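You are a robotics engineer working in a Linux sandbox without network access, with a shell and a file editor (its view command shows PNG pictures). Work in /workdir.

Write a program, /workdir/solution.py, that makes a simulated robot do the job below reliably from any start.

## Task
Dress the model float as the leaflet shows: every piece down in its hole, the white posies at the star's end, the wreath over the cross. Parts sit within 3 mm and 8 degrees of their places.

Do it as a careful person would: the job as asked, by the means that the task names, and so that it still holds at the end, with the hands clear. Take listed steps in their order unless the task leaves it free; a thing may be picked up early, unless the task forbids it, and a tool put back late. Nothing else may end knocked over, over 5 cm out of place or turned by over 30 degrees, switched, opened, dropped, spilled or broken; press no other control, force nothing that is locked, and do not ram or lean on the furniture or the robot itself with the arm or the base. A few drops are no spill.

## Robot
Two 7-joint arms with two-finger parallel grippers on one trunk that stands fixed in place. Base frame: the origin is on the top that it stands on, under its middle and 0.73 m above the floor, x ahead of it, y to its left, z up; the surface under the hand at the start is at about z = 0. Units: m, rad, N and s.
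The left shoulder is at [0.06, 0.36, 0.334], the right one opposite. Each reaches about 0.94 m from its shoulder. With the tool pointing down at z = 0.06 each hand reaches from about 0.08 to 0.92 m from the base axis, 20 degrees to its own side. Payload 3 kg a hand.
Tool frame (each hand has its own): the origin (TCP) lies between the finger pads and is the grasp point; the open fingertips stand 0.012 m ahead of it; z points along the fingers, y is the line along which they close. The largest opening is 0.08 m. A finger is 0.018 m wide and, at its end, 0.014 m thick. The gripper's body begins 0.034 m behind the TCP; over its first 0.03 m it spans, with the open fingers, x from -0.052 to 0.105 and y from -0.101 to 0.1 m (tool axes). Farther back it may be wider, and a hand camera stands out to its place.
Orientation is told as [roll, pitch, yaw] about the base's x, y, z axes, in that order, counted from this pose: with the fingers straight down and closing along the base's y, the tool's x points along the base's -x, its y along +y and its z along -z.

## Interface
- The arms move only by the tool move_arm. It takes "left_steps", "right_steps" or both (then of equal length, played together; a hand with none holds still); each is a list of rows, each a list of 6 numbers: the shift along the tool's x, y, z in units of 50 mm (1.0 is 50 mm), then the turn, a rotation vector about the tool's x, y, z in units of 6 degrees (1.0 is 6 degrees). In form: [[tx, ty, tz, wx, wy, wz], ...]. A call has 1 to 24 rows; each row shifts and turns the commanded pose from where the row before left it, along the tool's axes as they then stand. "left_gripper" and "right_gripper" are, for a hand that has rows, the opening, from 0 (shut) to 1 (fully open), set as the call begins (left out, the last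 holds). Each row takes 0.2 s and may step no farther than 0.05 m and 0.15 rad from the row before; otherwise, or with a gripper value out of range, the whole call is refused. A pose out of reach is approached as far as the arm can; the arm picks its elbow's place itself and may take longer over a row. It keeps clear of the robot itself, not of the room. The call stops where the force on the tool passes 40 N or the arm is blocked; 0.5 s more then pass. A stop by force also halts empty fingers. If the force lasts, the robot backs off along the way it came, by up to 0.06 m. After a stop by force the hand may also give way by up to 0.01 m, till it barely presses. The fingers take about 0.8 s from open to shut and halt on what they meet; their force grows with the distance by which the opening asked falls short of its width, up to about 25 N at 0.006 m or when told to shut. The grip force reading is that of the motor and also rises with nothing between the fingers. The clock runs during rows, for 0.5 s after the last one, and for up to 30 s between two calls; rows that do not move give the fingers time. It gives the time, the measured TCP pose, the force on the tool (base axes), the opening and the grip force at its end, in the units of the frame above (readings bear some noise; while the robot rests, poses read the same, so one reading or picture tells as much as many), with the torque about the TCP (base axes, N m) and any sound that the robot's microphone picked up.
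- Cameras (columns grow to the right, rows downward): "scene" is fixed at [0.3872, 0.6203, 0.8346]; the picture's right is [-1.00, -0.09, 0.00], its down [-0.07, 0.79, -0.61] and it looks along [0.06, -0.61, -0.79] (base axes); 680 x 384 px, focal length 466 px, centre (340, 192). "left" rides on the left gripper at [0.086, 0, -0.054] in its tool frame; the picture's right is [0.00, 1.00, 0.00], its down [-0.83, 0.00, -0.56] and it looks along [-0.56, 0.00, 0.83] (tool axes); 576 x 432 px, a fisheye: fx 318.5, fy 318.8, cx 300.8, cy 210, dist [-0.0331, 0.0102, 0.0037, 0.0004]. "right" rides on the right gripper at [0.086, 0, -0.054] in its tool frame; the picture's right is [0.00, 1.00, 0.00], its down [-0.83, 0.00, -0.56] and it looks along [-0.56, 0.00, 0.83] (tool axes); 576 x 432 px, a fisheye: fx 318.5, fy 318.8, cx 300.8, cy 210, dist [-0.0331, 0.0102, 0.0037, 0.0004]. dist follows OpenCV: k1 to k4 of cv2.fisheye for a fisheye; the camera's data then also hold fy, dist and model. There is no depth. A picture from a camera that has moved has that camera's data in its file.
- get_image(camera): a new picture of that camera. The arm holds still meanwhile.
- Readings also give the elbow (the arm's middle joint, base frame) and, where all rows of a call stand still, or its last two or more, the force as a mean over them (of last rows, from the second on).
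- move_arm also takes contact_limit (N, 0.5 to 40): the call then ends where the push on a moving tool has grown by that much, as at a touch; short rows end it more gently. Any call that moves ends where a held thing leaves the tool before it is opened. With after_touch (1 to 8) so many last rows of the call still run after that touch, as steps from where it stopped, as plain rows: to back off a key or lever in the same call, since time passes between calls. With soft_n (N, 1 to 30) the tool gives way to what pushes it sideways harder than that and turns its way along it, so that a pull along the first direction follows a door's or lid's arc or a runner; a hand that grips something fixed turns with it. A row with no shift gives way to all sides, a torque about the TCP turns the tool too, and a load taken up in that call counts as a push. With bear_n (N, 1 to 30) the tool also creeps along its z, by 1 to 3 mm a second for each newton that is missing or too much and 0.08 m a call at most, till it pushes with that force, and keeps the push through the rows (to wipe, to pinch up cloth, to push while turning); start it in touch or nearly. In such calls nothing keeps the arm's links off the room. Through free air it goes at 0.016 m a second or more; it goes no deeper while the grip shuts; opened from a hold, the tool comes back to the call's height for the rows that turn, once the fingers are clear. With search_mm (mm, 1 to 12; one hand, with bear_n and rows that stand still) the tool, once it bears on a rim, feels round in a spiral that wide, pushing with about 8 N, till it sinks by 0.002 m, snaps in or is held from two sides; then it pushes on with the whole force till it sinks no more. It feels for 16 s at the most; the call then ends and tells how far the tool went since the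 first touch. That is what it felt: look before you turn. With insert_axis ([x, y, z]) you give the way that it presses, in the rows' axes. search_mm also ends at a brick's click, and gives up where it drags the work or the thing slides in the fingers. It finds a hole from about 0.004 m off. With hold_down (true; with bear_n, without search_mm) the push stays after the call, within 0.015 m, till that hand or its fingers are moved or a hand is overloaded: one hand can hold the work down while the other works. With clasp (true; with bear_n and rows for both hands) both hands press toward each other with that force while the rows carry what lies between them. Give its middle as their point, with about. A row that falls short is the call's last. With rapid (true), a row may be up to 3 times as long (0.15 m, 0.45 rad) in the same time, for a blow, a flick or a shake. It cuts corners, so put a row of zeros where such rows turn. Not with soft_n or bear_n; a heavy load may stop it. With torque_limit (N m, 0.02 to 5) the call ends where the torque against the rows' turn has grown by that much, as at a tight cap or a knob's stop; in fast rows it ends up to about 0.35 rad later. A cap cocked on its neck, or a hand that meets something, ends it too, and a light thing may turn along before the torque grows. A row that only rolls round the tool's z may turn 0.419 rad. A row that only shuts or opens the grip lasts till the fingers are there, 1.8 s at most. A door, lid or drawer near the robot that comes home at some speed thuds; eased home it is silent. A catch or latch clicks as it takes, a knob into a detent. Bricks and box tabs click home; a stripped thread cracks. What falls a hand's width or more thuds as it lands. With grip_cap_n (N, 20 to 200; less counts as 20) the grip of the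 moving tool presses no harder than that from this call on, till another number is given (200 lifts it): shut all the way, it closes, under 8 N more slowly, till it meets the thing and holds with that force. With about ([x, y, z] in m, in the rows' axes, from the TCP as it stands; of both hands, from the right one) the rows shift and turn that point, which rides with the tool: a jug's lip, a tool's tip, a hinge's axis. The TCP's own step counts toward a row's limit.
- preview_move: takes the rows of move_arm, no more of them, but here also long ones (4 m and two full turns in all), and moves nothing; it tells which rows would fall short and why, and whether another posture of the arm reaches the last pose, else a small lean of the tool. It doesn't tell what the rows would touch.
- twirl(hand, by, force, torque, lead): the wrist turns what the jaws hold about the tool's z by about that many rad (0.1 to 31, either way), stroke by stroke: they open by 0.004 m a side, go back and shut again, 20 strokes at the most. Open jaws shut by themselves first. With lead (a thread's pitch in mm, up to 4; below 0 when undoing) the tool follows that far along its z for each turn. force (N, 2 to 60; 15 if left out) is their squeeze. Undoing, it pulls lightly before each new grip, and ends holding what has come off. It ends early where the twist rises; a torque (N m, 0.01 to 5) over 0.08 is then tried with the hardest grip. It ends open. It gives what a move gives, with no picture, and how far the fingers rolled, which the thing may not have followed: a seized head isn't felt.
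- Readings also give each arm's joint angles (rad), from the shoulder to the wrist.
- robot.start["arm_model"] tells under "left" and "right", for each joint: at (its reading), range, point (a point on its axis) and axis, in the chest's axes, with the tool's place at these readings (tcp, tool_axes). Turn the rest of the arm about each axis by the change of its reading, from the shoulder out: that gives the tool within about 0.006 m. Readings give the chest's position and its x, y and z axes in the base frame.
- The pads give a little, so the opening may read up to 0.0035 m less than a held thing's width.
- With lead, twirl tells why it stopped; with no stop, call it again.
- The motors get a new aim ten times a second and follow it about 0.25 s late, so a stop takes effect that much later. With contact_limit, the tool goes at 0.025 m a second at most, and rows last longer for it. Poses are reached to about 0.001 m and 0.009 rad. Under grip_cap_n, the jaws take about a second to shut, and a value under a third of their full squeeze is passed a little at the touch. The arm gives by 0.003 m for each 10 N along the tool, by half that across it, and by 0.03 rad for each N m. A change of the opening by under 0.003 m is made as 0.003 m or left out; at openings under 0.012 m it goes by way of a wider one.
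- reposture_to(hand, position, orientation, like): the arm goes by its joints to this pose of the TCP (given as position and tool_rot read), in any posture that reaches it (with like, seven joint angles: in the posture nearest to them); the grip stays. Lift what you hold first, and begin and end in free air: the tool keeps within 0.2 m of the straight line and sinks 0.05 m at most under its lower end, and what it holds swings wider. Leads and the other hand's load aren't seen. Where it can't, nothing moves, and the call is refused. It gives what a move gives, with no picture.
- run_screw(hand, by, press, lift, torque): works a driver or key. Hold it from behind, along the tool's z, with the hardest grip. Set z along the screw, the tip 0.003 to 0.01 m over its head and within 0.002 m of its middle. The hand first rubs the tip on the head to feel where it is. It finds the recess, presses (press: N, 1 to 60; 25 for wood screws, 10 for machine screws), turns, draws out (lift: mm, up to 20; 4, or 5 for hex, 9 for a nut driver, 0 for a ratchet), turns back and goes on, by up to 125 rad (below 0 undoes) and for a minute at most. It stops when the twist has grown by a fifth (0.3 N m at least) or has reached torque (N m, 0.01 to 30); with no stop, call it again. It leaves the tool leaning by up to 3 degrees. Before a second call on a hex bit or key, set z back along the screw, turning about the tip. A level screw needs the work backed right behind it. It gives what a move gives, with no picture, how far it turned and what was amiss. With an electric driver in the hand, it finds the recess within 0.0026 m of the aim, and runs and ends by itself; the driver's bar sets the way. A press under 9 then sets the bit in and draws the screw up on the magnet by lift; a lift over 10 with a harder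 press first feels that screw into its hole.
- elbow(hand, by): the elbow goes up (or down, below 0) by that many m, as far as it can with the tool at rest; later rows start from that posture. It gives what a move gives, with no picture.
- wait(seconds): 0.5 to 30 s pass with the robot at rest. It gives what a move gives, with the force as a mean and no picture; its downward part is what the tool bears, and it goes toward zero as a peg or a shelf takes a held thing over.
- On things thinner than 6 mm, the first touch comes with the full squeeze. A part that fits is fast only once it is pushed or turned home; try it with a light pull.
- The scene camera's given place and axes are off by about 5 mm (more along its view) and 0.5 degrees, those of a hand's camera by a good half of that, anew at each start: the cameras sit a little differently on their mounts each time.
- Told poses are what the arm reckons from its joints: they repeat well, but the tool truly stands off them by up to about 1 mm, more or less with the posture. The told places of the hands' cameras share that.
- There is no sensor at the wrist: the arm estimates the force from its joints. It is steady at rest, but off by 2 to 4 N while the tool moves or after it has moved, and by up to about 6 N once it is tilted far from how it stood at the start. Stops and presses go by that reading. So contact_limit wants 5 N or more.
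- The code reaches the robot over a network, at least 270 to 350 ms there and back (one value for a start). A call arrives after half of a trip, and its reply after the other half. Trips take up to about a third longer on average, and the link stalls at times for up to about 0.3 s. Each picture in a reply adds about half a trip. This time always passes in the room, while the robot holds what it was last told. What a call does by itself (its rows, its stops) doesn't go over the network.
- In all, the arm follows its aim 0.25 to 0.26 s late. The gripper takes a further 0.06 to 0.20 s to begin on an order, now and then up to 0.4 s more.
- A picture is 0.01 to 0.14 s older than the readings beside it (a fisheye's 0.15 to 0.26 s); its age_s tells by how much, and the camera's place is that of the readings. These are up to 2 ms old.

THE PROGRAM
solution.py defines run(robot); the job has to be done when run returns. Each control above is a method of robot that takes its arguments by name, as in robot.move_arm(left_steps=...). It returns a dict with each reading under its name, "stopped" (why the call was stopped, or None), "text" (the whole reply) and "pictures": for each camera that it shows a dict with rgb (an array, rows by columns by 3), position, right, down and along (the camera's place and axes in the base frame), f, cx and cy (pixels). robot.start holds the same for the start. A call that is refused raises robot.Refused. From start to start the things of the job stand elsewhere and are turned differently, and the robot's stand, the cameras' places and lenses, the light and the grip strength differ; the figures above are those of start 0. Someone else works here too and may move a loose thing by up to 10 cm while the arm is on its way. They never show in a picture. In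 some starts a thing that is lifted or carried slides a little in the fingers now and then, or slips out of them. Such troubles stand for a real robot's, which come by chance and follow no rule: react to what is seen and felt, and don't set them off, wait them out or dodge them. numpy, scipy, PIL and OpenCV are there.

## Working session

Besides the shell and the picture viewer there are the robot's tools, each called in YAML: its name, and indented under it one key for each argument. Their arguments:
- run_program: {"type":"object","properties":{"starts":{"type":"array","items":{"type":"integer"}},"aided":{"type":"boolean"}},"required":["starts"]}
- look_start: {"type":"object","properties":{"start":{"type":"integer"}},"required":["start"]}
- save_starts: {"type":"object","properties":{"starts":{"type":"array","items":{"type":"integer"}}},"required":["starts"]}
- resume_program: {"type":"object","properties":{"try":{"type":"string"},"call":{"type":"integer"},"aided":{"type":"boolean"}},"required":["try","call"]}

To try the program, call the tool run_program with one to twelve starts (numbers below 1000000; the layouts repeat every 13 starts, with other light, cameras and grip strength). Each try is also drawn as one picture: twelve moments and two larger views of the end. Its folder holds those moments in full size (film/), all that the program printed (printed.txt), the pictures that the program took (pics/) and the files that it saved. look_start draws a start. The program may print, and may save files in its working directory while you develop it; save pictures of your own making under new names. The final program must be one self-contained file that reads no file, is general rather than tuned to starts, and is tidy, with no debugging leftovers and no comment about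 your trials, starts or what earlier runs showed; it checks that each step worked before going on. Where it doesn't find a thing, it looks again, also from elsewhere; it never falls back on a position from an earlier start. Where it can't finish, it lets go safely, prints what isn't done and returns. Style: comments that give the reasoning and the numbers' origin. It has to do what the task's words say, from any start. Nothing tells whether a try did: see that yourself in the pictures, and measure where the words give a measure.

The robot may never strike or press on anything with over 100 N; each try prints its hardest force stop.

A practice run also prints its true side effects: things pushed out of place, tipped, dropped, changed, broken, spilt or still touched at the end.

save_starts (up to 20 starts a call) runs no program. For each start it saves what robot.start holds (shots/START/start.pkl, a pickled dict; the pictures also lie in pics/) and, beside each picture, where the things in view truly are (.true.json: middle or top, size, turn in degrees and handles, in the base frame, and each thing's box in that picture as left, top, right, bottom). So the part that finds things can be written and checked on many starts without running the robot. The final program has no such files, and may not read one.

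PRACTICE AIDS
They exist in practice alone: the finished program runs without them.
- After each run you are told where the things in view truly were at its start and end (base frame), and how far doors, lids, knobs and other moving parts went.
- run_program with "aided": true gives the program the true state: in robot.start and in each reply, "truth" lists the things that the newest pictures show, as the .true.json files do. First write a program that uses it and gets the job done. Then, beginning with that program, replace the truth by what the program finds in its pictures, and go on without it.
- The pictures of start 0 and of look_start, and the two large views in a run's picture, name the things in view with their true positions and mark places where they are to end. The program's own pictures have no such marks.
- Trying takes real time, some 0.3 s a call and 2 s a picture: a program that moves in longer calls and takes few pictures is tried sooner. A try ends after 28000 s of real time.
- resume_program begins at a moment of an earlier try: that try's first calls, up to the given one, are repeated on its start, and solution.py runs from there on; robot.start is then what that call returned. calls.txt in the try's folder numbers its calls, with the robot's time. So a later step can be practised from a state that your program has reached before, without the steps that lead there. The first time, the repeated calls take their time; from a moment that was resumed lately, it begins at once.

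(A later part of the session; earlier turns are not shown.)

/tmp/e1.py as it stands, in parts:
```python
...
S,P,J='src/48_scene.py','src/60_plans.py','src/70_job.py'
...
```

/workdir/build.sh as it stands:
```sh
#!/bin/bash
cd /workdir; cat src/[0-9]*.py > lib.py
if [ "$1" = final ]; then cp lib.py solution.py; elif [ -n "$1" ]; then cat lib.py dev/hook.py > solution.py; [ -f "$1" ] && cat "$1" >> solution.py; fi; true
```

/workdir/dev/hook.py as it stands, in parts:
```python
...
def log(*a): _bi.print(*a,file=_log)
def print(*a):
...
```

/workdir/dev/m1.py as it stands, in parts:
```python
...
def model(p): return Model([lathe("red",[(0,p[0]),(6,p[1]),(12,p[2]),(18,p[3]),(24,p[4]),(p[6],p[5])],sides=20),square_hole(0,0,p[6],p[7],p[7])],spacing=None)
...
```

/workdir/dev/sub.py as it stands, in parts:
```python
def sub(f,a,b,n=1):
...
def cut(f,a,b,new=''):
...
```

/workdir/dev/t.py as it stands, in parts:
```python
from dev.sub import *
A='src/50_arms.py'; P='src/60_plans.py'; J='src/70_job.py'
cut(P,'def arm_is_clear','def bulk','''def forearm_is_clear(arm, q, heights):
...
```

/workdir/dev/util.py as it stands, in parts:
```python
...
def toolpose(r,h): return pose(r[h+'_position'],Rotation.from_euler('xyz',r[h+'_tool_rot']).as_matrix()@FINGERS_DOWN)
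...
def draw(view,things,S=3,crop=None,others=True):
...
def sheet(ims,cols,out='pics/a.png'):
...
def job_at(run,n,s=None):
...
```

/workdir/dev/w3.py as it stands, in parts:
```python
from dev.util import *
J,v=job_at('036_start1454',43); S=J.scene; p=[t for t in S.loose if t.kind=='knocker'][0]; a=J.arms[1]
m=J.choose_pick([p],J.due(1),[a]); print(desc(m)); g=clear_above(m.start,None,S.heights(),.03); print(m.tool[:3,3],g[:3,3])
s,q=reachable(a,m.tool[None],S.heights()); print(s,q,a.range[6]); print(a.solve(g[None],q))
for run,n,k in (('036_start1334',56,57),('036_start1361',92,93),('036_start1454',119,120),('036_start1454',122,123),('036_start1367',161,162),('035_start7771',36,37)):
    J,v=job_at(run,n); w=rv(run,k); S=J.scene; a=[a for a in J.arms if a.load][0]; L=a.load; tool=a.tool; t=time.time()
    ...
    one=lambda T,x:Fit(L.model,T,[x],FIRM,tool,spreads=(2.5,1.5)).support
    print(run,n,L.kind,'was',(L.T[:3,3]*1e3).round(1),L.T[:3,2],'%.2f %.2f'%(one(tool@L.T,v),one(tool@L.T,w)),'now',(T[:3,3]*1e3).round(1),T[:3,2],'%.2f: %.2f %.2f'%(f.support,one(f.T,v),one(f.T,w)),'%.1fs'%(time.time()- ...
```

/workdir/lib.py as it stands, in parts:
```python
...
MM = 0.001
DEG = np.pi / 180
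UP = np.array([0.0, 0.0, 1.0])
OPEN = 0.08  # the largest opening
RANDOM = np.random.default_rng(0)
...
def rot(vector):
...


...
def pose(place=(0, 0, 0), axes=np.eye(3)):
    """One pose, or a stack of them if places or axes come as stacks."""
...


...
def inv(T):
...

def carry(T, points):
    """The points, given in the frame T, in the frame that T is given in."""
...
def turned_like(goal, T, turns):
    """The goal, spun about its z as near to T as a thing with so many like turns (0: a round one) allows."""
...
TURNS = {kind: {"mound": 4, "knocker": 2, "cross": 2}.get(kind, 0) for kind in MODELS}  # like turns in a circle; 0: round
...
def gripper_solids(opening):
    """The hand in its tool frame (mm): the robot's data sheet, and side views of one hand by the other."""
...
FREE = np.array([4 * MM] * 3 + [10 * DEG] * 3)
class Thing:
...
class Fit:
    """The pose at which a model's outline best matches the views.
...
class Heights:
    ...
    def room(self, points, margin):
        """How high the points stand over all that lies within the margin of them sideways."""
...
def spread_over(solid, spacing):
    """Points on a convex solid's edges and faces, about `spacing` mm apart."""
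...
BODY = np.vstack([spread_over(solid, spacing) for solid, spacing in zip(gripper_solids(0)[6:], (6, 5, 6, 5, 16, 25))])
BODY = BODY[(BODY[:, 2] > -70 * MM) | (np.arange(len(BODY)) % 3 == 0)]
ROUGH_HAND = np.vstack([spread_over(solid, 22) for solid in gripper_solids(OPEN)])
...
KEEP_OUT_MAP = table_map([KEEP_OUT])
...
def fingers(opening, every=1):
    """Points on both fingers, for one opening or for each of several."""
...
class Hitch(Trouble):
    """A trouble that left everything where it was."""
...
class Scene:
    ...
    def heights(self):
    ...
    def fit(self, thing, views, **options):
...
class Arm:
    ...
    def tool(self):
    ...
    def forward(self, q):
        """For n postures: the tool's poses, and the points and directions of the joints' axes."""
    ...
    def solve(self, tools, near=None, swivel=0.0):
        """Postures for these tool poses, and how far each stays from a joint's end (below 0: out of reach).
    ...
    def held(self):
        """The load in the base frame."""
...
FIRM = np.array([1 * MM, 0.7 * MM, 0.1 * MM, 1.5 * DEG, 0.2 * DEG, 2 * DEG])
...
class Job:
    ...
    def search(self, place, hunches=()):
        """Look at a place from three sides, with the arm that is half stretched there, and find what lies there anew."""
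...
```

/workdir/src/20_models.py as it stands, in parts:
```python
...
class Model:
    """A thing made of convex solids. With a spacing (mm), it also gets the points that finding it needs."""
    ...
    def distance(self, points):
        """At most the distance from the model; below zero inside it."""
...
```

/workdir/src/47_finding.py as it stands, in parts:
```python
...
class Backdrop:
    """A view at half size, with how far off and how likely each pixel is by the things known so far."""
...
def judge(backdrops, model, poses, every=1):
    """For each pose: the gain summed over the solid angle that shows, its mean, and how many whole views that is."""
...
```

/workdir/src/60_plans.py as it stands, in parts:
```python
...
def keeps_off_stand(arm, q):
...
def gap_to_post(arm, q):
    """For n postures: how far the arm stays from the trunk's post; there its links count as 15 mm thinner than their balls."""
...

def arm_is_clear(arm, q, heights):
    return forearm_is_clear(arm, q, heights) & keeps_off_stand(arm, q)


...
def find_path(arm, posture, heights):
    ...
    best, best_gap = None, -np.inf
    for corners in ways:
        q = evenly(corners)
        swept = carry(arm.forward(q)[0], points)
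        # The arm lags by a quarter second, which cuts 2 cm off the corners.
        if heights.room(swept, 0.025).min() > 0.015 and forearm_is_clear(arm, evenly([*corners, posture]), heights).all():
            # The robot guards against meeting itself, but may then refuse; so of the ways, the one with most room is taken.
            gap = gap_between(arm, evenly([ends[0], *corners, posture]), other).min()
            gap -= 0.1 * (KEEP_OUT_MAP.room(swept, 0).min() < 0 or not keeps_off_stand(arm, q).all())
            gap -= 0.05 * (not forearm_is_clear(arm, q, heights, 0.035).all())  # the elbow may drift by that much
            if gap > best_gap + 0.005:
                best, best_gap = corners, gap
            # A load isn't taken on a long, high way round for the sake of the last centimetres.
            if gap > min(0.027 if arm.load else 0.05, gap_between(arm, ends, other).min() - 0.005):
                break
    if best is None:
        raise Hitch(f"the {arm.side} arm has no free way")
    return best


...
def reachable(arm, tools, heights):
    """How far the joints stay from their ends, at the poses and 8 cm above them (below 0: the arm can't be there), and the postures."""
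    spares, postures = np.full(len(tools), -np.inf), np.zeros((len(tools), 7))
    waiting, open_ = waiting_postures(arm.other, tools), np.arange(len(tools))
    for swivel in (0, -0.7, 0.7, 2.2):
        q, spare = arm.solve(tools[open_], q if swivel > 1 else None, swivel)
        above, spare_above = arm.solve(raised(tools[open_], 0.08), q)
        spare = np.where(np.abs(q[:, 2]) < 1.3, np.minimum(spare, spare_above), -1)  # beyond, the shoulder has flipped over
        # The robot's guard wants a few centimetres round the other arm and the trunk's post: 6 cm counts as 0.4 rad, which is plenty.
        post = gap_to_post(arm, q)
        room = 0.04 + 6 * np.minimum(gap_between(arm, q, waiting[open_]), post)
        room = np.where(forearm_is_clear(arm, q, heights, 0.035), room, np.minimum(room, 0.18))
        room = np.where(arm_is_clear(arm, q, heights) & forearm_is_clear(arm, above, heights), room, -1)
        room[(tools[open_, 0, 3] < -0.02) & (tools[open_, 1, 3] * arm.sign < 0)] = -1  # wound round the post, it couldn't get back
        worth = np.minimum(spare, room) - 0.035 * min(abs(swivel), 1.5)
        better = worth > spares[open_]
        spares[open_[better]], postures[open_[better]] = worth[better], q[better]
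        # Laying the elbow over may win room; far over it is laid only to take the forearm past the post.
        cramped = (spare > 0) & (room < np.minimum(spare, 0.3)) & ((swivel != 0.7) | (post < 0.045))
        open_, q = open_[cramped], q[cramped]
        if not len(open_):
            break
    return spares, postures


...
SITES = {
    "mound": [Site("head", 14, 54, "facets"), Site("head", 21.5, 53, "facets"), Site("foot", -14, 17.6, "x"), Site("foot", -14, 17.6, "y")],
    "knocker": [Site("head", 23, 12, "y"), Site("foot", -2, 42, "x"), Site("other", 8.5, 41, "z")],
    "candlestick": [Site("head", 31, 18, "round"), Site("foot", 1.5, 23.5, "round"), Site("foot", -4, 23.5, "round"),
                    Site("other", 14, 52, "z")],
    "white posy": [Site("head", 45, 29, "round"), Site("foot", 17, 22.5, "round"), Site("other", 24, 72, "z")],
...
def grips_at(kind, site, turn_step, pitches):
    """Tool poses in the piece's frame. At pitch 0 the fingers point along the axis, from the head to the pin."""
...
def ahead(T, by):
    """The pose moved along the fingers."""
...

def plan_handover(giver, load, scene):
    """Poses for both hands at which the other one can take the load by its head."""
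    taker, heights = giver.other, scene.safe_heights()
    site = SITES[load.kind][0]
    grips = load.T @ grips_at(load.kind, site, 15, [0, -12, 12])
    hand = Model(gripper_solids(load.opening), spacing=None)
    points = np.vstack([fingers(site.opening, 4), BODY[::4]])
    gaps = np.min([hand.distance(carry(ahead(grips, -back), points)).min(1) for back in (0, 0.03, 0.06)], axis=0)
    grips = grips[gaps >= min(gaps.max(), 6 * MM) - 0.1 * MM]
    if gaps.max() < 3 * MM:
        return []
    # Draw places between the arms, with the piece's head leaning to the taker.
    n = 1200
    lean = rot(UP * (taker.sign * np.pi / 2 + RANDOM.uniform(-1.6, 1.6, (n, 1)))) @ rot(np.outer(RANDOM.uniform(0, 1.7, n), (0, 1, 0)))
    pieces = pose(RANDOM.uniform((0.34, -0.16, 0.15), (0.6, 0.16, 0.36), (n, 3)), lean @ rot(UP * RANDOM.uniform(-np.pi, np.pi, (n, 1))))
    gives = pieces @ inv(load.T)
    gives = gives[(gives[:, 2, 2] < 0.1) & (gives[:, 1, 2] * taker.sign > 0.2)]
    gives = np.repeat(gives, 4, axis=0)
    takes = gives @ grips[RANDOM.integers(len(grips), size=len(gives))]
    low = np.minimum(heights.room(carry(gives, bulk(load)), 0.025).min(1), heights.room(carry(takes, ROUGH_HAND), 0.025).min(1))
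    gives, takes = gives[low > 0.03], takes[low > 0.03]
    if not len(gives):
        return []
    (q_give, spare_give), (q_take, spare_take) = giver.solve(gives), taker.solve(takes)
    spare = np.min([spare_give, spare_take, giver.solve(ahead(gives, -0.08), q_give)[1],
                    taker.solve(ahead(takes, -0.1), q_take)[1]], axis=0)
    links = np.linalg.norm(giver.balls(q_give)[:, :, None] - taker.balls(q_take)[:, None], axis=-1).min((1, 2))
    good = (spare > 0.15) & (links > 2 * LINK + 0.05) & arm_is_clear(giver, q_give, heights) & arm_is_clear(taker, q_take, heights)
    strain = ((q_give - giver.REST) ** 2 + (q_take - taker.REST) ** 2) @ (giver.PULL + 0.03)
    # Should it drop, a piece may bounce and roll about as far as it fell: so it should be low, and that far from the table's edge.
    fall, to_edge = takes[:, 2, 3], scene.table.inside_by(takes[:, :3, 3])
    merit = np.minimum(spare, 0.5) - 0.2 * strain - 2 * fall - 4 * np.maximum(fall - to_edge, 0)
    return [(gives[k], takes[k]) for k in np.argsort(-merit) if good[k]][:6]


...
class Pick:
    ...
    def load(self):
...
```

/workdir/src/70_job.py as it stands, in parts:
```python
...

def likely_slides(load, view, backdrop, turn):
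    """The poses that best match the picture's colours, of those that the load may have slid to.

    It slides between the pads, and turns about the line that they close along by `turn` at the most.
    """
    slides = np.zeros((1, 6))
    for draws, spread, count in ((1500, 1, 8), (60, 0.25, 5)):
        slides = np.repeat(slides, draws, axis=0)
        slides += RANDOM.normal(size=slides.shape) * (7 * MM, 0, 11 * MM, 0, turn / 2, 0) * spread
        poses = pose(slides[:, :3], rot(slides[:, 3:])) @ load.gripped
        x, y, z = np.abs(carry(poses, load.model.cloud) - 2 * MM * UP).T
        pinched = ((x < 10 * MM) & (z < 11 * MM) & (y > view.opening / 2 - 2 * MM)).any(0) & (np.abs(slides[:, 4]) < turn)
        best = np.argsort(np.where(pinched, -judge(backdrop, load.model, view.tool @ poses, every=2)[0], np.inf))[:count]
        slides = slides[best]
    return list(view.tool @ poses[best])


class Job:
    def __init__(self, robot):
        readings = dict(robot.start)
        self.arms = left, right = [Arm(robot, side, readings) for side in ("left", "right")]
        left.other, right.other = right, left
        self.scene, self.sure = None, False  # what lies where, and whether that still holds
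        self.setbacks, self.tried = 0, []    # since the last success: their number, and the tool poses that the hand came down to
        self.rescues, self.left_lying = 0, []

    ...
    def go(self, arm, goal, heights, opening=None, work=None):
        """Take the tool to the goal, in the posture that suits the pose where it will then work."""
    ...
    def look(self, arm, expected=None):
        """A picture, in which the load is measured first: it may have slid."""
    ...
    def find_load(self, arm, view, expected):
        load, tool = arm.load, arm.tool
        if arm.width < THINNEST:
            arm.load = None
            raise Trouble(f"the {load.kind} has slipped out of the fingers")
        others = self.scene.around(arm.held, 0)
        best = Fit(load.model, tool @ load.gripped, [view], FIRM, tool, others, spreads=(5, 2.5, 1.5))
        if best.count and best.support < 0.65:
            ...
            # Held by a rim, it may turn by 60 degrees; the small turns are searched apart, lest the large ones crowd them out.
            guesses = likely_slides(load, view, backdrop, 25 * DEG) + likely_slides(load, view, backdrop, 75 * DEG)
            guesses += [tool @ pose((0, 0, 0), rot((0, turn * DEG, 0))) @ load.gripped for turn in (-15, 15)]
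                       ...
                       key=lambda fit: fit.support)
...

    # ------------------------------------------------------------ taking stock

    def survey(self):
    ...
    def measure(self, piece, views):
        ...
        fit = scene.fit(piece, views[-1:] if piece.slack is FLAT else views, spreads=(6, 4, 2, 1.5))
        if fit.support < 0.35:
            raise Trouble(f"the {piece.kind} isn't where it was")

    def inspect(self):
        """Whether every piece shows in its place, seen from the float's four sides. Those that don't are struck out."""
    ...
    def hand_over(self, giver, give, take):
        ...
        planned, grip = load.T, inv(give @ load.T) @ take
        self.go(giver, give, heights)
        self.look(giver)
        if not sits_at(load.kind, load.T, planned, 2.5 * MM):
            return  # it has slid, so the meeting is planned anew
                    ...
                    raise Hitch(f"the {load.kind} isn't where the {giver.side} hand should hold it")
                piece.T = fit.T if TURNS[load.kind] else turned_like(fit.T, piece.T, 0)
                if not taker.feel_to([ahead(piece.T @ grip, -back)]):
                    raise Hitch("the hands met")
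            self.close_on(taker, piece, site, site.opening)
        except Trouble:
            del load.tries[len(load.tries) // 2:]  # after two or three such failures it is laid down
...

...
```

```bash
cd /workdir && export OMP_NUM_THREADS=1 OPENBLAS_NUM_THREADS=1; grep -n "^def guesses_around" -A32 src/47_finding.py; grep -n "^def judge" -A22 src/47_finding.py; grep -n "^TELLTALES" -A3 src/47_finding.py; cat > dev/w4.py <<'E'
from dev.util import *
ims=[]
for run,n,k in (('036_start1334',56,57),('036_start1361',92,93),('036_start1454',119,120),('036_start1454',122,123),('036_start1367',161,162),('035_start7771',36,37)):
    J,v=job_at(run,n); w=rv(run,k); S=J.scene; a=[a for a in J.arms if a.load][0]; L=a.load; tool=a.tool; t=time.time()
    views=[v,w]; B=[Backdrop(x,S.table,S.things) for x in views]
    sl=np.zeros((1,6))
    for draws,spread,count in ((2500,1,12),(100,.3,10),(60,.1,8)):
        sl=np.repeat(sl,draws,0); sl+=RANDOM.normal(size=sl.shape)*(7*MM,1*MM,9*MM,4*DEG,25*DEG,12*DEG)*spread
        P=tool@pose(sl[:,:3],rot(sl[:,3:]))@L.gripped; b=np.argsort(-judge(B,L.model,P,every=2)[0])[:count]; sl=sl[b]
    f=max((Fit(L.model,T,views,FREE,spreads=(6,4,2.5,1.5)) for T in P[b]),key=lambda f:f.support); T=inv(tool)@f.T
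    one=lambda T,x:Fit(L.model,T,[x],FIRM,tool,spreads=(2.5,1.5)).support
    print(run,n,L.kind,'was',(L.T[:3,3]*1e3).round(1),L.T[:3,2],'%.2f %.2f'%(one(tool@L.T,v),one(tool@L.T,w)),'now',(T[:3,3]*1e3).round(1),T[:3,2],'%.2f: %.2f %.2f'%(f.support,one(f.T,v),one(f.T,w)),'%.1fs'%(time.time()-t))
    th=Thing(L.kind,L.model,f.T)
    if n in(119,36): ims+=[draw(x,[th],2,(th.centre,400,400)) for x in views]
sheet(ims,4)
E
python -m dev.w4
```

```text
191:def guesses_around(backdrops, kind, material, seed, level):
192-    """Good poses of a piece that have this material at the seed: at rest on the level under it, and of any turn."""
193-    model, n = MODELS[kind], 400
194-    skin = model.skin[model.skin_materials == MATERIAL[material]]
195-    anchors = pose(skin[RANDOM.integers(len(skin), size=n)])
196-    rests = model.rests[RANDOM.integers(0 if level > 0 else 1, len(model.rests), n)]
197-    rests = pose(UP * level, rot(np.outer(RANDOM.uniform(-np.pi, np.pi, n), UP))) @ rests
198-    rests = shifted(rests, (seed - (rests @ anchors)[:, :3, 3]) * (1, 1, 0))
199-    free = pose(seed, Rotation.from_quat(RANDOM.normal(size=(n, 4))).as_matrix()) @ inv(anchors)
200-    guesses = []
201-    for poses, slack, count, rounds in ((rests, FLAT, 10 if TURNS[kind] else 4, 5), (free, FREE, 4, 8)):
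202-        poses = distinct(poses, judge(backdrops, model, poses, every=2)[0], count, TURNS[kind])
203-        poses, totals = climb(backdrops, model, poses, slack * 1.5, rounds, every=2)
204-        guesses += [Thing(kind, model, T, slack) for T in distinct(poses, totals, count, TURNS[kind])]
205-    return guesses
93:def judge(backdrops, model, poses, every=1):
94-    """For each pose: the gain summed over the solid angle that shows, its mean, and how many whole views that is."""
95-    total, area, views = np.zeros((3, len(poses)))
96-    for backdrop in backdrops:
97-        T = (inv(backdrop.view.camera) @ poses).astype(np.float32)
98-        shown = model.shown[((spot(inv(T), (0, 0, 0)) - model.centre) @ SIDES.T).argmax(1), ::every]
99-        points = T[:, :3, :3] @ model.skin[::every].T.astype(np.float32) + T[:, :3, 3:]
100-        gain, shows = backdrop.gain(*np.swapaxes(points, 0, 1), model.skin_materials[::every], 3 * MM)
101-        shown = shown / (points * points).sum(1)
102-        total += (gain * shown).sum(1)
103-        area += (shows * shown).sum(1)
104-        views += (shows * shown).sum(1) / shown.sum(1)
105-    return total, total / np.maximum(area, 1e-9), views
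106-
107-
108-def distinct(poses, totals, count, turns):
109-    """The best of the poses that differ by 40 degrees or 4 cm, for a thing that has so many like turns about its axis."""
110-    chosen, totals = [], totals.copy()
111-    while len(chosen) < count and np.isfinite(totals).any():
112-        chosen.append(poses[totals.argmax()])
113-        change = inv(chosen[-1]) @ poses
114-        spin = np.angle(np.exp(1j * turns * np.arctan2(change[:, 1, 0], change[:, 0, 0]))) / max(turns, 1)
115-        totals[(change[:, 2, 2] > np.cos(40 * DEG)) & (np.abs(spin) < 40 * DEG)
167:TELLTALES = {"red": ["mound"], "pink": ["pink posy"], "wax": ["taper"], "silver": ["lantern"], "amber": ["lantern"],
168-             "white": ["white posy", "cross"], "gold": ["candlestick", "knocker"], "yellow": ["wreath"]}
169-
170-
036_start1334 56 knocker was [-1.4  0.  12.1] [-0.88  0.    0.48] 0.51 0.36 now [-2.4 -0.1 12.7] [-0.59 -0.03  0.81] 0.67: 0.70 0.68 0.5s
036_start1361 92 candlestick was [-7.9 -0.  12.1] [-0.91  0.    0.41] 0.33 0.31 now [-8.6  0.4 11.4] [-0.31 -0.03  0.95] 0.63: 0.57 0.73 0.5s
036_start1454 119 candlestick was [-7.9 -1.2  4.5] [-0.89  0.18  0.42] 0.61 0.23 now [-8.3 -1.2  8.1] [-0.96  0.27  0.1 ] 0.40: 0.34 0.43 0.5s
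036_start1454 122 candlestick was [-7.2 -1.4  4.5] [-0.9   0.11  0.43] 0.60 0.30 now [-10.4  -0.8   6.6] [-0.8   0.47  0.37] 0.67: 0.65 0.78 0.5s
036_start1367 161 lantern was [-28.9  -0.6 -13. ] [0.72 0.01 0.69] 0.56 0.36 now [-28.2   0.  -12.7] [0.78 0.01 0.63] 0.56: 0.53 0.64 0.6s
035_start7771 36 lantern was [ 2.2 -0.6  7.6] [ 0.9  -0.43  0.11] 0.25 0.32 now [ 26.6  -2.  -15.3] [ 0.64  0.04 -0.77] 0.32: 0.41 0.14 0.7s
```

View /workdir/pics/a.png

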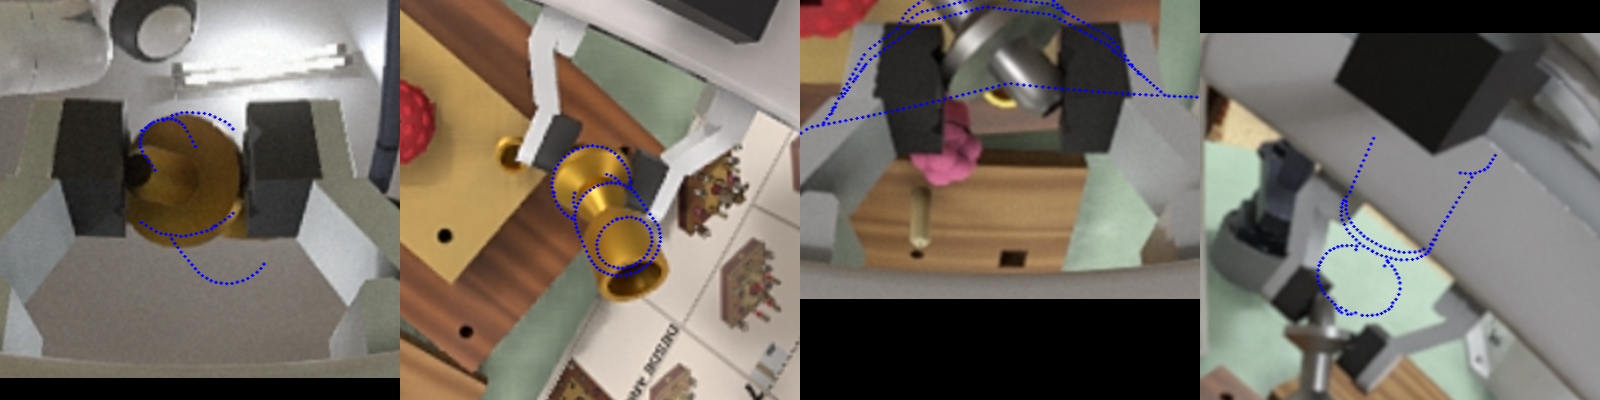

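```bash
cd /workdir && cat > dev/w5.py <<'E'
import glob,re
out=[]
for f in sorted(glob.glob('runs/0[12][90125]_*/log.txt')+glob.glob('runs/03[456]_*/log.txt')):
    if f[5:8] in('010','011','012','015'): continue
    t=open(f).read()
    for seg in t.split('> hand_over')[1:]:
        seg=seg.split('\n> ')[0]
        s=[float(x) for x in re.findall(r'fit hand_over .*? s(\d\.\d+)',seg)]
        if not s: continue
        m=re.search(r'PRINT Setback: (.*)',seg); k=re.search(r'fit hand_over (.*?) n\d',seg)[1]
        out.append((min(s),s,k,m[1][:40] if m else 'ok',f[5:18]))
print(len(out))
for o in sorted(out):
    if o[0]<.52 or o[3]!='ok': print(*o[1:])
E
python dev/w5.py
```

```text
160
[0.23] candlestick the candlestick isn't where the right ha 036_start1454
[0.35, 0.25] candlestick the candlestick isn't where the right ha 036_start1361
[0.27] candlestick the candlestick isn't where the right ha 020_start61/l
[0.28] candlestick the candlestick isn't where the right ha 020_start61/l
[0.28] knocker the knocker isn't where the right hand s 022_start86/l
[0.28] lantern the lantern isn't where the left hand sh 035_start7771
[0.39, 0.28] candlestick the candlestick isn't where the right ha 020_start61/l
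[0.29] candlestick the candlestick isn't where the right ha 020_start61/l
[0.37, 0.29] candlestick the candlestick isn't where the right ha 020_start61/l
[0.3] candlestick the candlestick isn't where the right ha 036_start1454
[0.35, 0.31] lantern the lantern isn't where the left hand sh 035_start7771
[0.32] candlestick the candlestick isn't where the right ha 020_start61/l
[0.33] candlestick the candlestick isn't where the right ha 020_start61/l
[0.33] candlestick the candlestick isn't where the right ha 020_start61/l
[0.33] knocker the knocker isn't where the right hand s 020_start60/l
[0.33] knocker the knocker isn't where the right hand s 036_start1334
[0.34] candlestick the candlestick isn't where the right ha 020_start61/l
[0.39, 0.34] candlestick the candlestick isn't where the right ha 020_start61/l
[0.61, 0.34] lantern the lantern isn't where the right hand s 019_start54/l
[0.35] candlestick the candlestick isn't where the right ha 020_start61/l
[0.37, 0.38] lantern the hands met. 036_start1367
[0.43, 0.43] lantern ok 019_start54/l
[0.48, 0.43] candlestick ok 020_start63/l
[0.44, 0.52] lantern ok 021_start77/l
[0.51, 0.69] white posy ok 019_start55/l
[0.64, 0.51] knocker ok 022_start86/l
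[0.65] knocker the hands met. 022_start88/l
[0.67, 0.66] lantern the hands met. 025_start93/l
[0.71, 0.68] lantern the hands met. 021_start67/l
[0.75, 0.68] lantern the hands met. 021_start67/l
[0.72] knocker the hands met. 022_start88/l
```

```bash
cd /workdir && for r in 022_start88 025_start93 021_start67; do grep -B8 "hands met" runs/$r/log.txt | grep "cont=6\|load l\|load k" | grep -v "fit " | cut -c1-200; done
```

```text
    [181] t332 l move n3 cont=6 [ 480.5 -109.1  293.2] q [ 0.6  0.2  0.3  2.1  0.   0.6 -1.6] F [-2.  1.  1.] w18.7 stopped in row 3 (left hand): TOUCH (hand on the other arm)  
      load knocker [ 1.8 -0.1  5.2] [1. 0. 0.] doubts 0
    [191] t348 l move n3 cont=6 [ 468.1 -109.4  303.1] q [ 0.5  0.2  0.3  1.9  0.4  1.  -1.9] F [ 1. -1.  0.] w18.7 stopped in row 3 (left hand): TOUCH (hand on the other arm)  
      load knocker [1.8 0.6 5.2] [1. 0. 0.] doubts 0
    [695] t1228 l move n3 cont=6 [ 379.6 -150.1  347.5] q [ 0.9  0.   0.2  2.1 -1.   0.8  1.3] F [-1. -1. -1.] w35.3   
    [698] t1231 l move n2 cont=6 [ 402.2 -152.2  325. ] q [ 0.9  0.1  0.2  2.1 -1.   0.8  1.3] F [-0. -1.  3.] w35.3 stopped in row 2 (left hand): TOUCH (hand on the other arm)  
      load lantern [-30.8  -0.4 -15.2] [0.78 0.   0.63] doubts 0
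    [602] t995 l move n3 cont=6 [513.6   5.3 287.5] q [ 0.7  0.  -0.2  2.5 -0.6 -0.  -1.1] F [-3. -1.  2.] w35.3   
    [605] t998 l move n2 cont=6 [525.2  -2.2 272.3] q [ 0.8  0.1 -0.2  2.4 -0.8 -0.1 -1. ] F [-2. -1.  0.] w35.3 stopped in row 2 (left hand): TOUCH (hand on the other arm)  
      load lantern [-42.1   0.2 -17.8] [ 0.79 -0.    0.61] doubts 0
    [614] t1014 l move n3 cont=6 [576.5 147.3 272.5] q [0.1 0.1 0.1 2.2 1.  0.9 0.3] F [-3.  0.  0.] w35.3   
    [617] t1017 l move n2 cont=6 [578.  134.1 258.6] q [0.1 0.1 0.2 2.2 1.  0.8 0.2] F [-2. -0.  1.] w35.7 stopped in row 2 (left hand): TOUCH (hand on the other arm)  
      load lantern [-42.1   0.3 -17.8] [ 0.79 -0.    0.61] doubts 0
```

```bash
cd /workdir && export OMP_NUM_THREADS=1 OPENBLAS_NUM_THREADS=1; grep -n "^def gripper_solids" -A22 src/20_models.py; cat > dev/w6.py <<'E'
from dev.util import *
import re
for r in '022_start88 025_start93 021_start67 036_start1367'.split():
    last=None
    for l in open(f'runs/{r}/log.txt'):
        m=re.search(r'look \w+ v(\d+)',l)
        if m: last=int(m[1])
        if 'hand on the other arm' in l and 'PRINT' not in l:
            p=np.array(re.search(r'cont=6 \[(.*?)\]',l)[1].split(),float)*MM; R=rv(r,last).p['reading']
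            T=toolpose(R,'left'); T[:3,3]=p; G=toolpose(R,'right')
            P=np.vstack([fingers(R['left_width']),np.vstack([spread_over(s,5) for s in gripper_solids(0)[6:]])]); Q=carry(inv(G)@T,P); d=Model(gripper_solids(R['right_width']),spacing=None).distance(Q)
            body=P[:,2]<-.03
            for name,sel in (('tips',~body),('body',body)):
                k=np.flatnonzero(sel)[d[sel].argmin()]; print(r,last,name,'gap %.1f'%(d[k]*1e3),'taker pt',(P[k]*1e3).round(),'giver pt',(Q[k]*1e3).round())
E
python -m dev.w6
```

```text
022_start88 58 tips gap 11.8 taker pt [ 10.  35. -26.] giver pt [101.  10. -30.]
022_start88 58 body gap -0.9 taker pt [-12.  72. -34.] giver pt [109. -13. -66.]
022_start88 61 tips gap 11.7 taker pt [-11.  36. -28.] giver pt [101.  -9. -30.]
022_start88 61 body gap -2.7 taker pt [  7.  72. -34.] giver pt [107.   9. -66.]
025_start93 196 tips gap -0.4 taker pt [  9. -18.  12.] giver pt [  9. -19.   5.]
025_start93 196 body gap 16.4 taker pt [-22. -87. -53.] giver pt [103. -31. -25.]
021_start67 163 tips gap -1.3 taker pt [-9. 18. 12.] giver pt [  8. -15.  -0.]
021_start67 163 body gap 12.8 taker pt [ 20.  97. -43.] giver pt [103. -28. -32.]
021_start67 167 tips gap -1.6 taker pt [ -9. -18.  12.] giver pt [ 7. 16.  1.]
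021_start67 167 body gap 15.9 taker pt [ 19. -92. -36.] giver pt [ 94.  31. -30.]
036_start1367 163 tips gap -0.2 taker pt [-5. 18. 12.] giver pt [  9. -19.  11.]
036_start1367 163 body gap 27.7 taker pt [ 21.  91. -53.] giver pt [106. -42.  -8.]
```

```bash
cd /workdir && for r in 1351 1454; do grep -B30 -A24 "PRINT.*doesn't go into" runs/036_start$r/log.txt | grep "cont=6\|bear=\|  load \|PRINT\|let_go\|look\|find_load" | grep -v "look" | sed 's/q \[.*\] F/F/' | cut -c1-170; done
```

```text
      fit find_load knocker n100 s0.73 w0.68 d[-0.4 -1.1 -0.5] r[-0.3 -0.1  0.3] 
      load knocker [-1.1 -0.1 23.1] [ 0.01 -0.   -1.  ] doubts 0
      fit find_load knocker n101 s0.68 w0.66 d[ 0.9 -0.9 -0.2] r[-0.4  0.4  0.3] 
      load knocker [-1.1 -0.2 23.1] [ 0.01  0.01 -1.  ] doubts 0
      fit find_load knocker n99 s0.64 w0.63 d[ 0.9 -0.9 -0. ] r[-0.4  0.4  0.1] 
      load knocker [-1.1 -0.2 23.1] [ 0.01  0.01 -1.  ] doubts 0
    [206] t394 l move n3 cont=6 [372.7 -85.5 119.5] F [ 0. -0.  2.] w11.4   
      fit find_load knocker n112 s0.48 w0.41 d[-0.4  0.6  0. ] r[ 0.2 -0.2  0.3] 
      load knocker [-1.1 -0.2 23.1] [ 0.01  0.01 -1.  ] doubts 0
    [209] t397 l move n6 cont=6 [372.9 -84.8 115. ] F [-0.  0.  3.] w11.4 stopped in row 5 (left hand): TOUCH  
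    [210] t414 l move n3 bear=8 sear=4 [370.2 -85.4 115.2] F [ 9.  0. 10.] w11.4  ] 
      fit find_load knocker n110 s0.42 w0.34 d[-0.1  0.5  0. ] r[ 0.6 -0.5  0.1] 
      load knocker [-1.1 -0.2 23.1] [ 0.01  0.01 -1.  ] doubts 0
PRINT Setback: the knocker doesn't go into its place.
      fit find_load knocker n111 s0.51 w0.42 d[-0.3  0.5  0.1] r[ 0.1 -0.1 -0.3] 
      load knocker [ 0.7  0.2 23.1] [ 0.01 -0.   -1.  ] doubts 0
      fit find_load knocker n110 s0.53 w0.44 d[-0.3  0.5  0. ] r[ 0.4 -0.3 -0.2] 
      load knocker [ 0.7  0.2 23.1] [ 0.01 -0.01 -1.  ] doubts 0
    [220] t427 l move n3 cont=6 [373.3 -86.3 119. ] F [ 0. -0.  2.] w11.4   
      fit find_load knocker n110 s0.46 w0.41 d[-0.2  0.6  0. ] r[ 0.8 -0.7 -0. ] 
      load knocker [ 0.7  0.2 23.1] [ 0.01 -0.01 -1.  ] doubts 0
    [223] t430 l move n6 cont=6 [374.4 -86.4 114.4] F [ 1. -1.  1.] w11.4 stopped in row 5 (left hand): TOUCH  
    [224] t436 l move n3 bear=8 sear=4 [376.1 -87.8 107.5] F [-1.  0.  4.] w11.4 stopped in row 3 (left hand): it sank and bears again, or is held from two sides e 
      fit find_load knocker n110 s0.39 w0.31 d[-0.2  0.4 -0. ] r[ 0.3 -0.3 -0.3] 
      load white posy [34.3 -0.8 31.7] [-0.77  0.02 -0.64] doubts 0
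      fit find_load white posy n300 s0.60 w0.59 d[0.6 1.7 0.1] r[ 1.  -0.1  3.4] 
      load white posy [34.6 -3.1 31.6] [-0.76  0.06 -0.64] doubts 0
      fit find_load white posy n301 s0.47 w0.42 d[ 0.3  0.6 -0.4] r[ 1.6 -0.   0.5] 
      load white posy [34.6 -3.1 31.6] [-0.76  0.06 -0.64] doubts 0
    [583] t1050 l move n3 cont=6 [490.3 -77.9 143. ] F [-1.  3.  3.] w26.6   
      fit find_load white posy n295 s0.39 w0.33 d[ 0.5  0.7 -0.6] r[ 1.1 -0.   0.4] 
      load white posy [34.6 -3.1 31.6] [-0.76  0.06 -0.64] doubts 1
    [586] t1053 l move n6 cont=6 [492.2 -78.3 140.8] F [1. 2. 4.] w26.6 stopped in row 4 (left hand): TOUCH  
    [587] t1070 l move n3 bear=8 sear=4 [491.9 -77.9 140.5] F [ 1. -1.  9.] w26.4  ] 
      fit find_load white posy n302 s0.37 w0.29 d[ 0.2 -0.1 -0.3] r[-0.1  0.   0. ] 
      load white posy [34.6 -3.1 31.6] [-0.76  0.06 -0.64] doubts 2
PRINT Setback: the white posy doesn't go into its place.
      fit find_load white posy n295 s0.36 w0.26 d[ 0.   0.3 -0. ] r[0.3 0.  1.3] 
      load white posy [34.6 -3.1 31.6] [-0.76  0.06 -0.64] doubts 3
      fit find_load white posy n297 s0.38 w0.33 d[ 0.3 -0.5 -0.4] r[-0.5  0.   0. ] 
      load white posy [34.6 -3.1 31.6] [-0.76  0.06 -0.64] doubts 4
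      fit find_load white posy n300 s0.31 w0.23 d[ 1.3 -0.4  0.2] r[ 0.2 -0.1  1.1] 
      load white posy [34.6 -3.1 31.6] [-0.76  0.06 -0.64] doubts 5
      fit find_load knocker n93 s0.75 w0.73 d[0.  0.1 0. ] r[-0.4 -0.3  0.3] 
      load knocker [-4.7  0.  22.6] [ 0.2  -0.01 -0.98] doubts 0
      fit find_load knocker n93 s0.72 w0.65 d[-0.1  0.   0. ] r[ 0.1 -0.1  0.1] 
      load knocker [-4.8 -0.  22.6] [ 0.2  -0.   -0.98] doubts 0
      fit find_load knocker n94 s0.66 w0.58 d[-0.1 -0.   0. ] r[-0.3  0.4 -0.5] 
      load knocker [-4.7 -0.2 22.6] [ 0.2   0.01 -0.98] doubts 0
    [199] t370 l move n3 cont=6 [518.5  54.  119.6] F [ 2. -2.  0.] w11.9   
      fit find_load knocker n80 s0.50 w0.53 d[ 1.4 -2.4 -0.5] r[-0.6  0.9 -0.4] 
      load knocker [-7.6 -0.3 22.5] [ 0.2   0.02 -0.98] doubts 0
    [202] t373 l move n6 cont=6 [517.5  56.8 113. ] F [ 1. -1. -1.] w11.9 stopped in row 5 (left hand): TOUCH  
    [203] t381 l move n3 bear=8 sear=4 [515.1  54.  112.5] F [ 2. -1. -0.] w11.9 stopped in row 3 (left hand): it sank and bears again, or is held from two sides e 
      fit find_load knocker n81 s0.43 w0.45 d[ 1.9 -2.2 -0.5] r[ 0.1 -0.1 -0.4] 
      load knocker [-5.1  0.1 17.9] [ 0.32  0.01 -0.95] doubts 0
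PRINT Setback: the knocker doesn't go into its place.
      fit find_load knocker n123 s0.70 w0.70 d[-2.1  0.6  1.1] r[ 0.3 -0.1  0.6] 
      load knocker [-2.6 -0.  18. ] [ 0.32  0.01 -0.95] doubts 0
      fit find_load knocker n124 s0.72 w0.70 d[-1.7 -1.1  1.3] r[0.2 0.1 0.5] 
      load knocker [-2.7 -0.1 18. ] [ 0.32  0.01 -0.95] doubts 0
      fit find_load knocker n123 s0.70 w0.67 d[-1.   1.8  1.3] r[ 0.2 -0.4  0.7] 
      load knocker [-2.7  0.  18. ] [ 0.32  0.01 -0.95] doubts 0
      fit find_load knocker n100 s0.74 w0.69 d[-0.   0.2  0.1] r[0.1 0.  0.6] 
      load knocker [-5.  -0.1 17.9] [ 0.32  0.01 -0.95] doubts 0
      fit find_load knocker n127 s0.75 w0.75 d[2.3 0.5 0.1] r[0.4 0.1 0.9] 
```

```bash
cd /workdir && export OMP_NUM_THREADS=1 OPENBLAS_NUM_THREADS=1; python - <<'E'
from dev.sub import *
P='src/60_plans.py'; J='src/70_job.py'
sub(P,'''def arm_is_clear(arm, q, heights):''','''def nears_post(arm, q):
    """For n postures: whether the robot's guard may bar them for the trunk's post."""
    hand = carry(arm.forward(q)[0], ROUGH_HAND)
    return (gap_to_post(arm, q) < 0.01) | (np.linalg.norm(hand[..., :2], axis=2).min(1) < 0.05)


def arm_is_clear(arm, q, heights):''')
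sub(P,'''            gap -= 0.1 * (KEEP_OUT_MAP.room(swept, 0).min() < 0 or not keeps_off_stand(arm, q).all())
''','''            gap -= 0.1 * (KEEP_OUT_MAP.room(swept, 0).min() < 0 or not keeps_off_stand(arm, q).all())
            # Round its post the robot may take a way of its own, which swings wider and sinks by up to 5 cm.
            gap -= 0.1 * (nears_post(arm, q).any() and heights.room(swept, 0.08).min() < 0.06)
''')
sub(P,'''        spare = np.where(np.abs(q[:, 2]) < 1.3, np.minimum(spare, spare_above), -1)  # beyond, the shoulder has flipped over
''','''        spare = np.min([spare, spare_above, q[:, 3] - 0.7], axis=0)  # the arm is straight at 0.47, and needs a centimetre in hand
        spare[np.abs(q[:, 2]) > 1.3] = -1                            # beyond, the shoulder has flipped over
''')
sub(P,'''def plan_handover(giver, load, scene):''','''def gap_between_hands(load, grips):
    """How near the other hand comes to the one with the load, on its way to these poses in that one's frame."""
    hand = Model(gripper_solids(load.opening), spacing=None)
    points = np.vstack([fingers(SITES[load.kind][0].opening, 4), BODY[::4]])
    return np.min([hand.distance(carry(ahead(grips, -back), points)).min(-1) for back in (0, 0.02, 0.04, 0.06)], axis=0)


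def plan_handover(giver, load, scene):''')
cut(P,'''    site = SITES[load.kind][0]
    grips = load.T @''','''    grips = grips[gaps >=''','''    grips = load.T @ grips_at(load.kind, SITES[load.kind][0], 15, [0, -12, 12])
    gaps = gap_between_hands(load, grips)
''')
sub(P,'''    spare = np.min([spare_give, spare_take, giver.solve(ahead(gives, -0.08), q_give)[1],
                    taker.solve(ahead(takes, -0.1), q_take)[1]], axis=0)
''','''    spare = np.minimum(spare_give, spare_take)
    for arm, tools, q in ((giver, gives, q_give), (taker, takes, q_take)):
        drawn_back, spare_there = arm.solve(ahead(tools, -0.1), q)
        spare = np.where(nears_post(arm, drawn_back), -1, np.minimum(spare, spare_there))
''')
E
cat dev/sub.py; grep -n "^def plan_handover" -A14 src/60_plans.py
```

```text
def sub(f,a,b,n=1):
    f='/workdir/'+f; s=open(f).read(); assert s.count(a)>=1,(f,a); open(f,'w').write(s.replace(a,b) if n==0 else s.replace(a,b,n))
def cut(f,a,b,new=''):
    f='/workdir/'+f; s=open(f).read(); i=s.index(a); j=s.index(b,i) if b else len(s); open(f,'w').write(s[:i]+new+s[j:])
240:def plan_handover(giver, load, scene):
241-    """Poses for both hands at which the other one can take the load by its head."""
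242-    taker, heights = giver.other, scene.safe_heights()
243-    grips = load.T @ grips_at(load.kind, SITES[load.kind][0], 15, [0, -12, 12])
244-    gaps = gap_between_hands(load, grips)
245-    grips = grips[gaps >= min(gaps.max(), 6 * MM) - 0.1 * MM]
246-    if gaps.max() < 3 * MM:
247-        return []
248-    # Draw places between the arms, with the piece's head leaning to the taker.
249-    n = 1200
250-    lean = rot(UP * (taker.sign * np.pi / 2 + RANDOM.uniform(-1.6, 1.6, (n, 1)))) @ rot(np.outer(RANDOM.uniform(0, 1.7, n), (0, 1, 0)))
251-    pieces = pose(RANDOM.uniform((0.34, -0.16, 0.15), (0.6, 0.16, 0.36), (n, 3)), lean @ rot(UP * RANDOM.uniform(-np.pi, np.pi, (n, 1))))
252-    gives = pieces @ inv(load.T)
253-    gives = gives[(gives[:, 2, 2] < 0.1) & (gives[:, 1, 2] * taker.sign > 0.2)]
254-    gives = np.repeat(gives, 4, axis=0)
```

```bash
cd /workdir && export OMP_NUM_THREADS=1 OPENBLAS_NUM_THREADS=1; python - <<'E'
from dev.sub import *
P='src/60_plans.py'; J='src/70_job.py'
cut(J,'def likely_slides(','class Job:','''def likely_slides(load, backdrops, turn, skew=0.0):
    """The poses that best match the pictures' colours, of those that the load may have slid to. Its own hand's picture is the first.

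    It slides between the pads, and turns about the line that they close along by `turn` at the most.
    One that was gripped askew may still lie off square by about `skew`.
    """
    view, slides = backdrops[0].view, np.zeros((1, 6))
    for draws, spread, count in ((1500, 1, 8), (60, 0.25, 5)) if not skew else ((2500, 1, 12), (100, 0.3, 10), (60, 0.1, 8)):
        slides = np.repeat(slides, draws, axis=0)
        slides += RANDOM.normal(size=slides.shape) * (7 * MM, 0, 11 * MM, 0, turn / 2, skew) * spread
        poses = pose(slides[:, :3], rot(slides[:, 3:])) @ load.gripped
        x, y, z = np.abs(carry(poses, load.model.cloud) - 2 * MM * UP).T
        pinched = ((x < 10 * MM) & (z < 11 * MM) & (y > view.opening / 2 - 2 * MM)).any(0) & (np.abs(slides[:, 4]) < turn)
        best = np.argsort(np.where(pinched, -judge(backdrops, load.model, view.tool @ poses, every=2)[0], np.inf))[:count]
        slides = slides[best]
    return list(view.tool @ poses[best])


''')
sub(J,"likely_slides(load, view, backdrop, 25 * DEG) + likely_slides(load, view, backdrop, 75 * DEG)","likely_slides(load, backdrop, 25 * DEG) + likely_slides(load, backdrop, 75 * DEG)")
sub(J,'''    # ------------------------------------------------------------ taking stock
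''','''    def find_load_from_both_hands(self, arm, views):
        """Find a load that its own camera sees end on, and so can't tell the lean of."""
        load, backdrops = arm.load, [Backdrop(view, self.scene.table, self.scene.things) for view in views]
        guesses = [arm.held.T, *likely_slides(load, backdrops, 60 * DEG, 12 * DEG)]
        best = max((Fit(load.model, T, views, FREE, spreads=(6, 4, 2.5, 1.5)) for T in guesses), key=lambda fit: fit.support)
        if best.support > 0.5:
            load.T = load.gripped = inv(arm.tool) @ best.T

    # ------------------------------------------------------------ taking stock
''')
sub(J,'''        self.go(giver, give, heights)
        self.look(giver)
''','''        self.go(giver, give, heights)
        own_view = self.look(giver)
''')
sub(J,'''                if fit.support < 0.35:
                    raise Hitch(f"the {load.kind} isn't where the {giver.side} hand should hold it")
                piece.T = fit.T if TURNS[load.kind] else turned_like(fit.T, piece.T, 0)
''','''                piece.T = fit.T if TURNS[load.kind] else turned_like(fit.T, piece.T, 0)
                if fit.support < 0.4 or gap_between_hands(load, inv(giver.tool) @ piece.T @ grip) < MM:
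                    self.find_load_from_both_hands(giver, [own_view, views[-1]])
                    raise Hitch(f"the {load.kind} isn't where the {giver.side} hand should hold it")
''')
E
./build.sh; cat > dev/w4.py <<'E'
from dev.util import *
import re
for run,n,k in (('036_start1334',56,57),('036_start1361',92,93),('036_start1454',119,120),('036_start1454',122,123),('036_start1367',161,162),('035_start7771',36,37),('022_start88',57,58),('025_start93',194,195),('021_start67',161,162)):
    J,v=job_at(run,n); w=rv(run,k); S=J.scene; a=[a for a in J.arms if a.load][0]; L=a.load; tool=a.tool; t=time.time(); T0=L.T
    J.find_load_from_both_hands(a,[v,w]); T=L.T; J.find_load(a,v,None)
    one=lambda T,x:Fit(L.model,tool@T,[x],FIRM,tool,spreads=(2.5,1.5)).support
    print(run,n,L.kind,'was',(T0[:3,3]*1e3).round(1),T0[:3,2],'%.2f %.2f'%(one(T0,v),one(T0,w)),'now',(T[:3,3]*1e3).round(1),T[:3,2],'%.2f %.2f'%(one(T,v),one(T,w)),'after own',(L.T[:3,3]*1e3).round(1),len(plan_handover(a,L,S)),'%.1fs'%(time.time()-t))
# modelled gap at the hand-overs that worked
gs=[]
for d in sorted(glob.glob('runs/036_*')):
    for seg in open(d+'/log.txt').read().split('> hand_over')[1:]:
        seg=seg.split('\n> ')[0]; vs=re.findall(r'look (\w+) v(\d+)',seg)
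        if 'PRINT' in seg or len(vs)<4: continue
        v=rv(d[5:],int(vs[2][1])); g=rv(d[5:],int(vs[0][1])); R=v.p['reading']; T=toolpose(R,v.side); T[:3,3]=np.array(re.findall(r'cont=6 \[(.*?)\]',seg)[-1].split(),float)*MM
        class L: kind=g.p['load'][0]; opening=float(re.findall(r'grip=(0\.\d+)',seg)[-1])*OPEN-4*MM
        gs.append((round(float(gap_between_hands(L,inv(toolpose(R,g.side))@T))*1e3,1),L.kind[:5]))
print(sorted(gs))
E
python -m dev.w4
```

```text
036_start1334 56 knocker was [-1.4  0.  12.1] [-0.88  0.    0.48] 0.51 0.36 now [-2.5 -0.1 12.8] [-0.59 -0.03  0.81] 0.70 0.68 after own [-2.6 -0.2 12.8] 6 0.8s
036_start1361 92 candlestick was [-7.9 -0.  12.1] [-0.91  0.    0.41] 0.33 0.31 now [-8.6  0.2 11.4] [-0.31 -0.02  0.95] 0.57 0.72 after own [-8.5  0.3 11.4] 6 1.2s
036_start1454 119 candlestick was [-7.9 -1.2  4.5] [-0.89  0.18  0.42] 0.61 0.23 now [-7.9 -1.2  4.5] [-0.89  0.18  0.42] 0.61 0.23 after own [-7.  -1.6  4.5] 6 1.3s
036_start1454 122 candlestick was [-7.2 -1.4  4.5] [-0.9   0.11  0.43] 0.60 0.30 now [-9.2 -1.7  6.6] [-0.79  0.49  0.38] 0.68 0.78 after own [-9.2 -1.9  6.5] 6 1.1s
036_start1367 161 lantern was [-28.9  -0.6 -13. ] [0.72 0.01 0.69] 0.56 0.36 now [-28.4   0.2 -12.1] [0.78 0.   0.62] 0.54 0.68 after own [-28.4  -0.2 -12.1] 6 1.7s
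035_start7771 36 lantern was [ 2.2 -0.6  7.6] [ 0.9  -0.43  0.11] 0.25 0.32 now [ 2.2 -0.6  7.6] [ 0.9  -0.43  0.11] 0.25 0.32 after own [ 2.2 -0.6  7.6] 6 2.0s
022_start88 57 knocker was [ 1.6 -0.1  5.2] [1.   0.01 0.  ] 0.60 0.70 now [ 1.8 -0.4  5.1] [ 1.    0.04 -0.  ] 0.62 0.71 after own [ 1.9 -0.4  5.1] 0 1.0s
025_start93 194 lantern was [-30.9   0.3 -15.2] [ 0.78 -0.    0.63] 0.56 0.49 now [-30.6   0.  -14.4] [0.81 0.   0.59] 0.58 0.69 after own [-30.6  -0.2 -14.4] 6 1.6s
021_start67 161 lantern was [-40.7  -0.5 -18.6] [0.83 0.01 0.55] 0.51 0.38 now [-40.7   0.5 -17.4] [ 0.82 -0.01  0.57] 0.66 0.69 after own [-40.8   0.2 -17.3] 0 0.9s
[(3.6, 'white'), (4.6, 'knock'), (4.7, 'knock'), (5.5, 'pink '), (6.1, 'lante'), (6.3, 'candl'), (6.3, 'knock'), (6.4, 'pink '), (6.8, 'white'), (6.9, 'white'), (7.1, 'candl'), (7.3, 'white'), (7.5, 'pink '), (7.7, 'lante'), (8.1, 'pink '), (8.2, 'knock'), (8.5, 'lante'), (8.8, 'knock'), (9.2, 'lante'), (9.6, 'candl'), (10.0, 'white'), (10.6, 'knock'), (11.4, 'candl'), (11.5, 'lante'), (12.9, 'pink '), (14.0, 'candl'), (14.4, 'lante'), (15.0, 'candl'), (15.1, 'knock'), (18.6, 'candl')]
```

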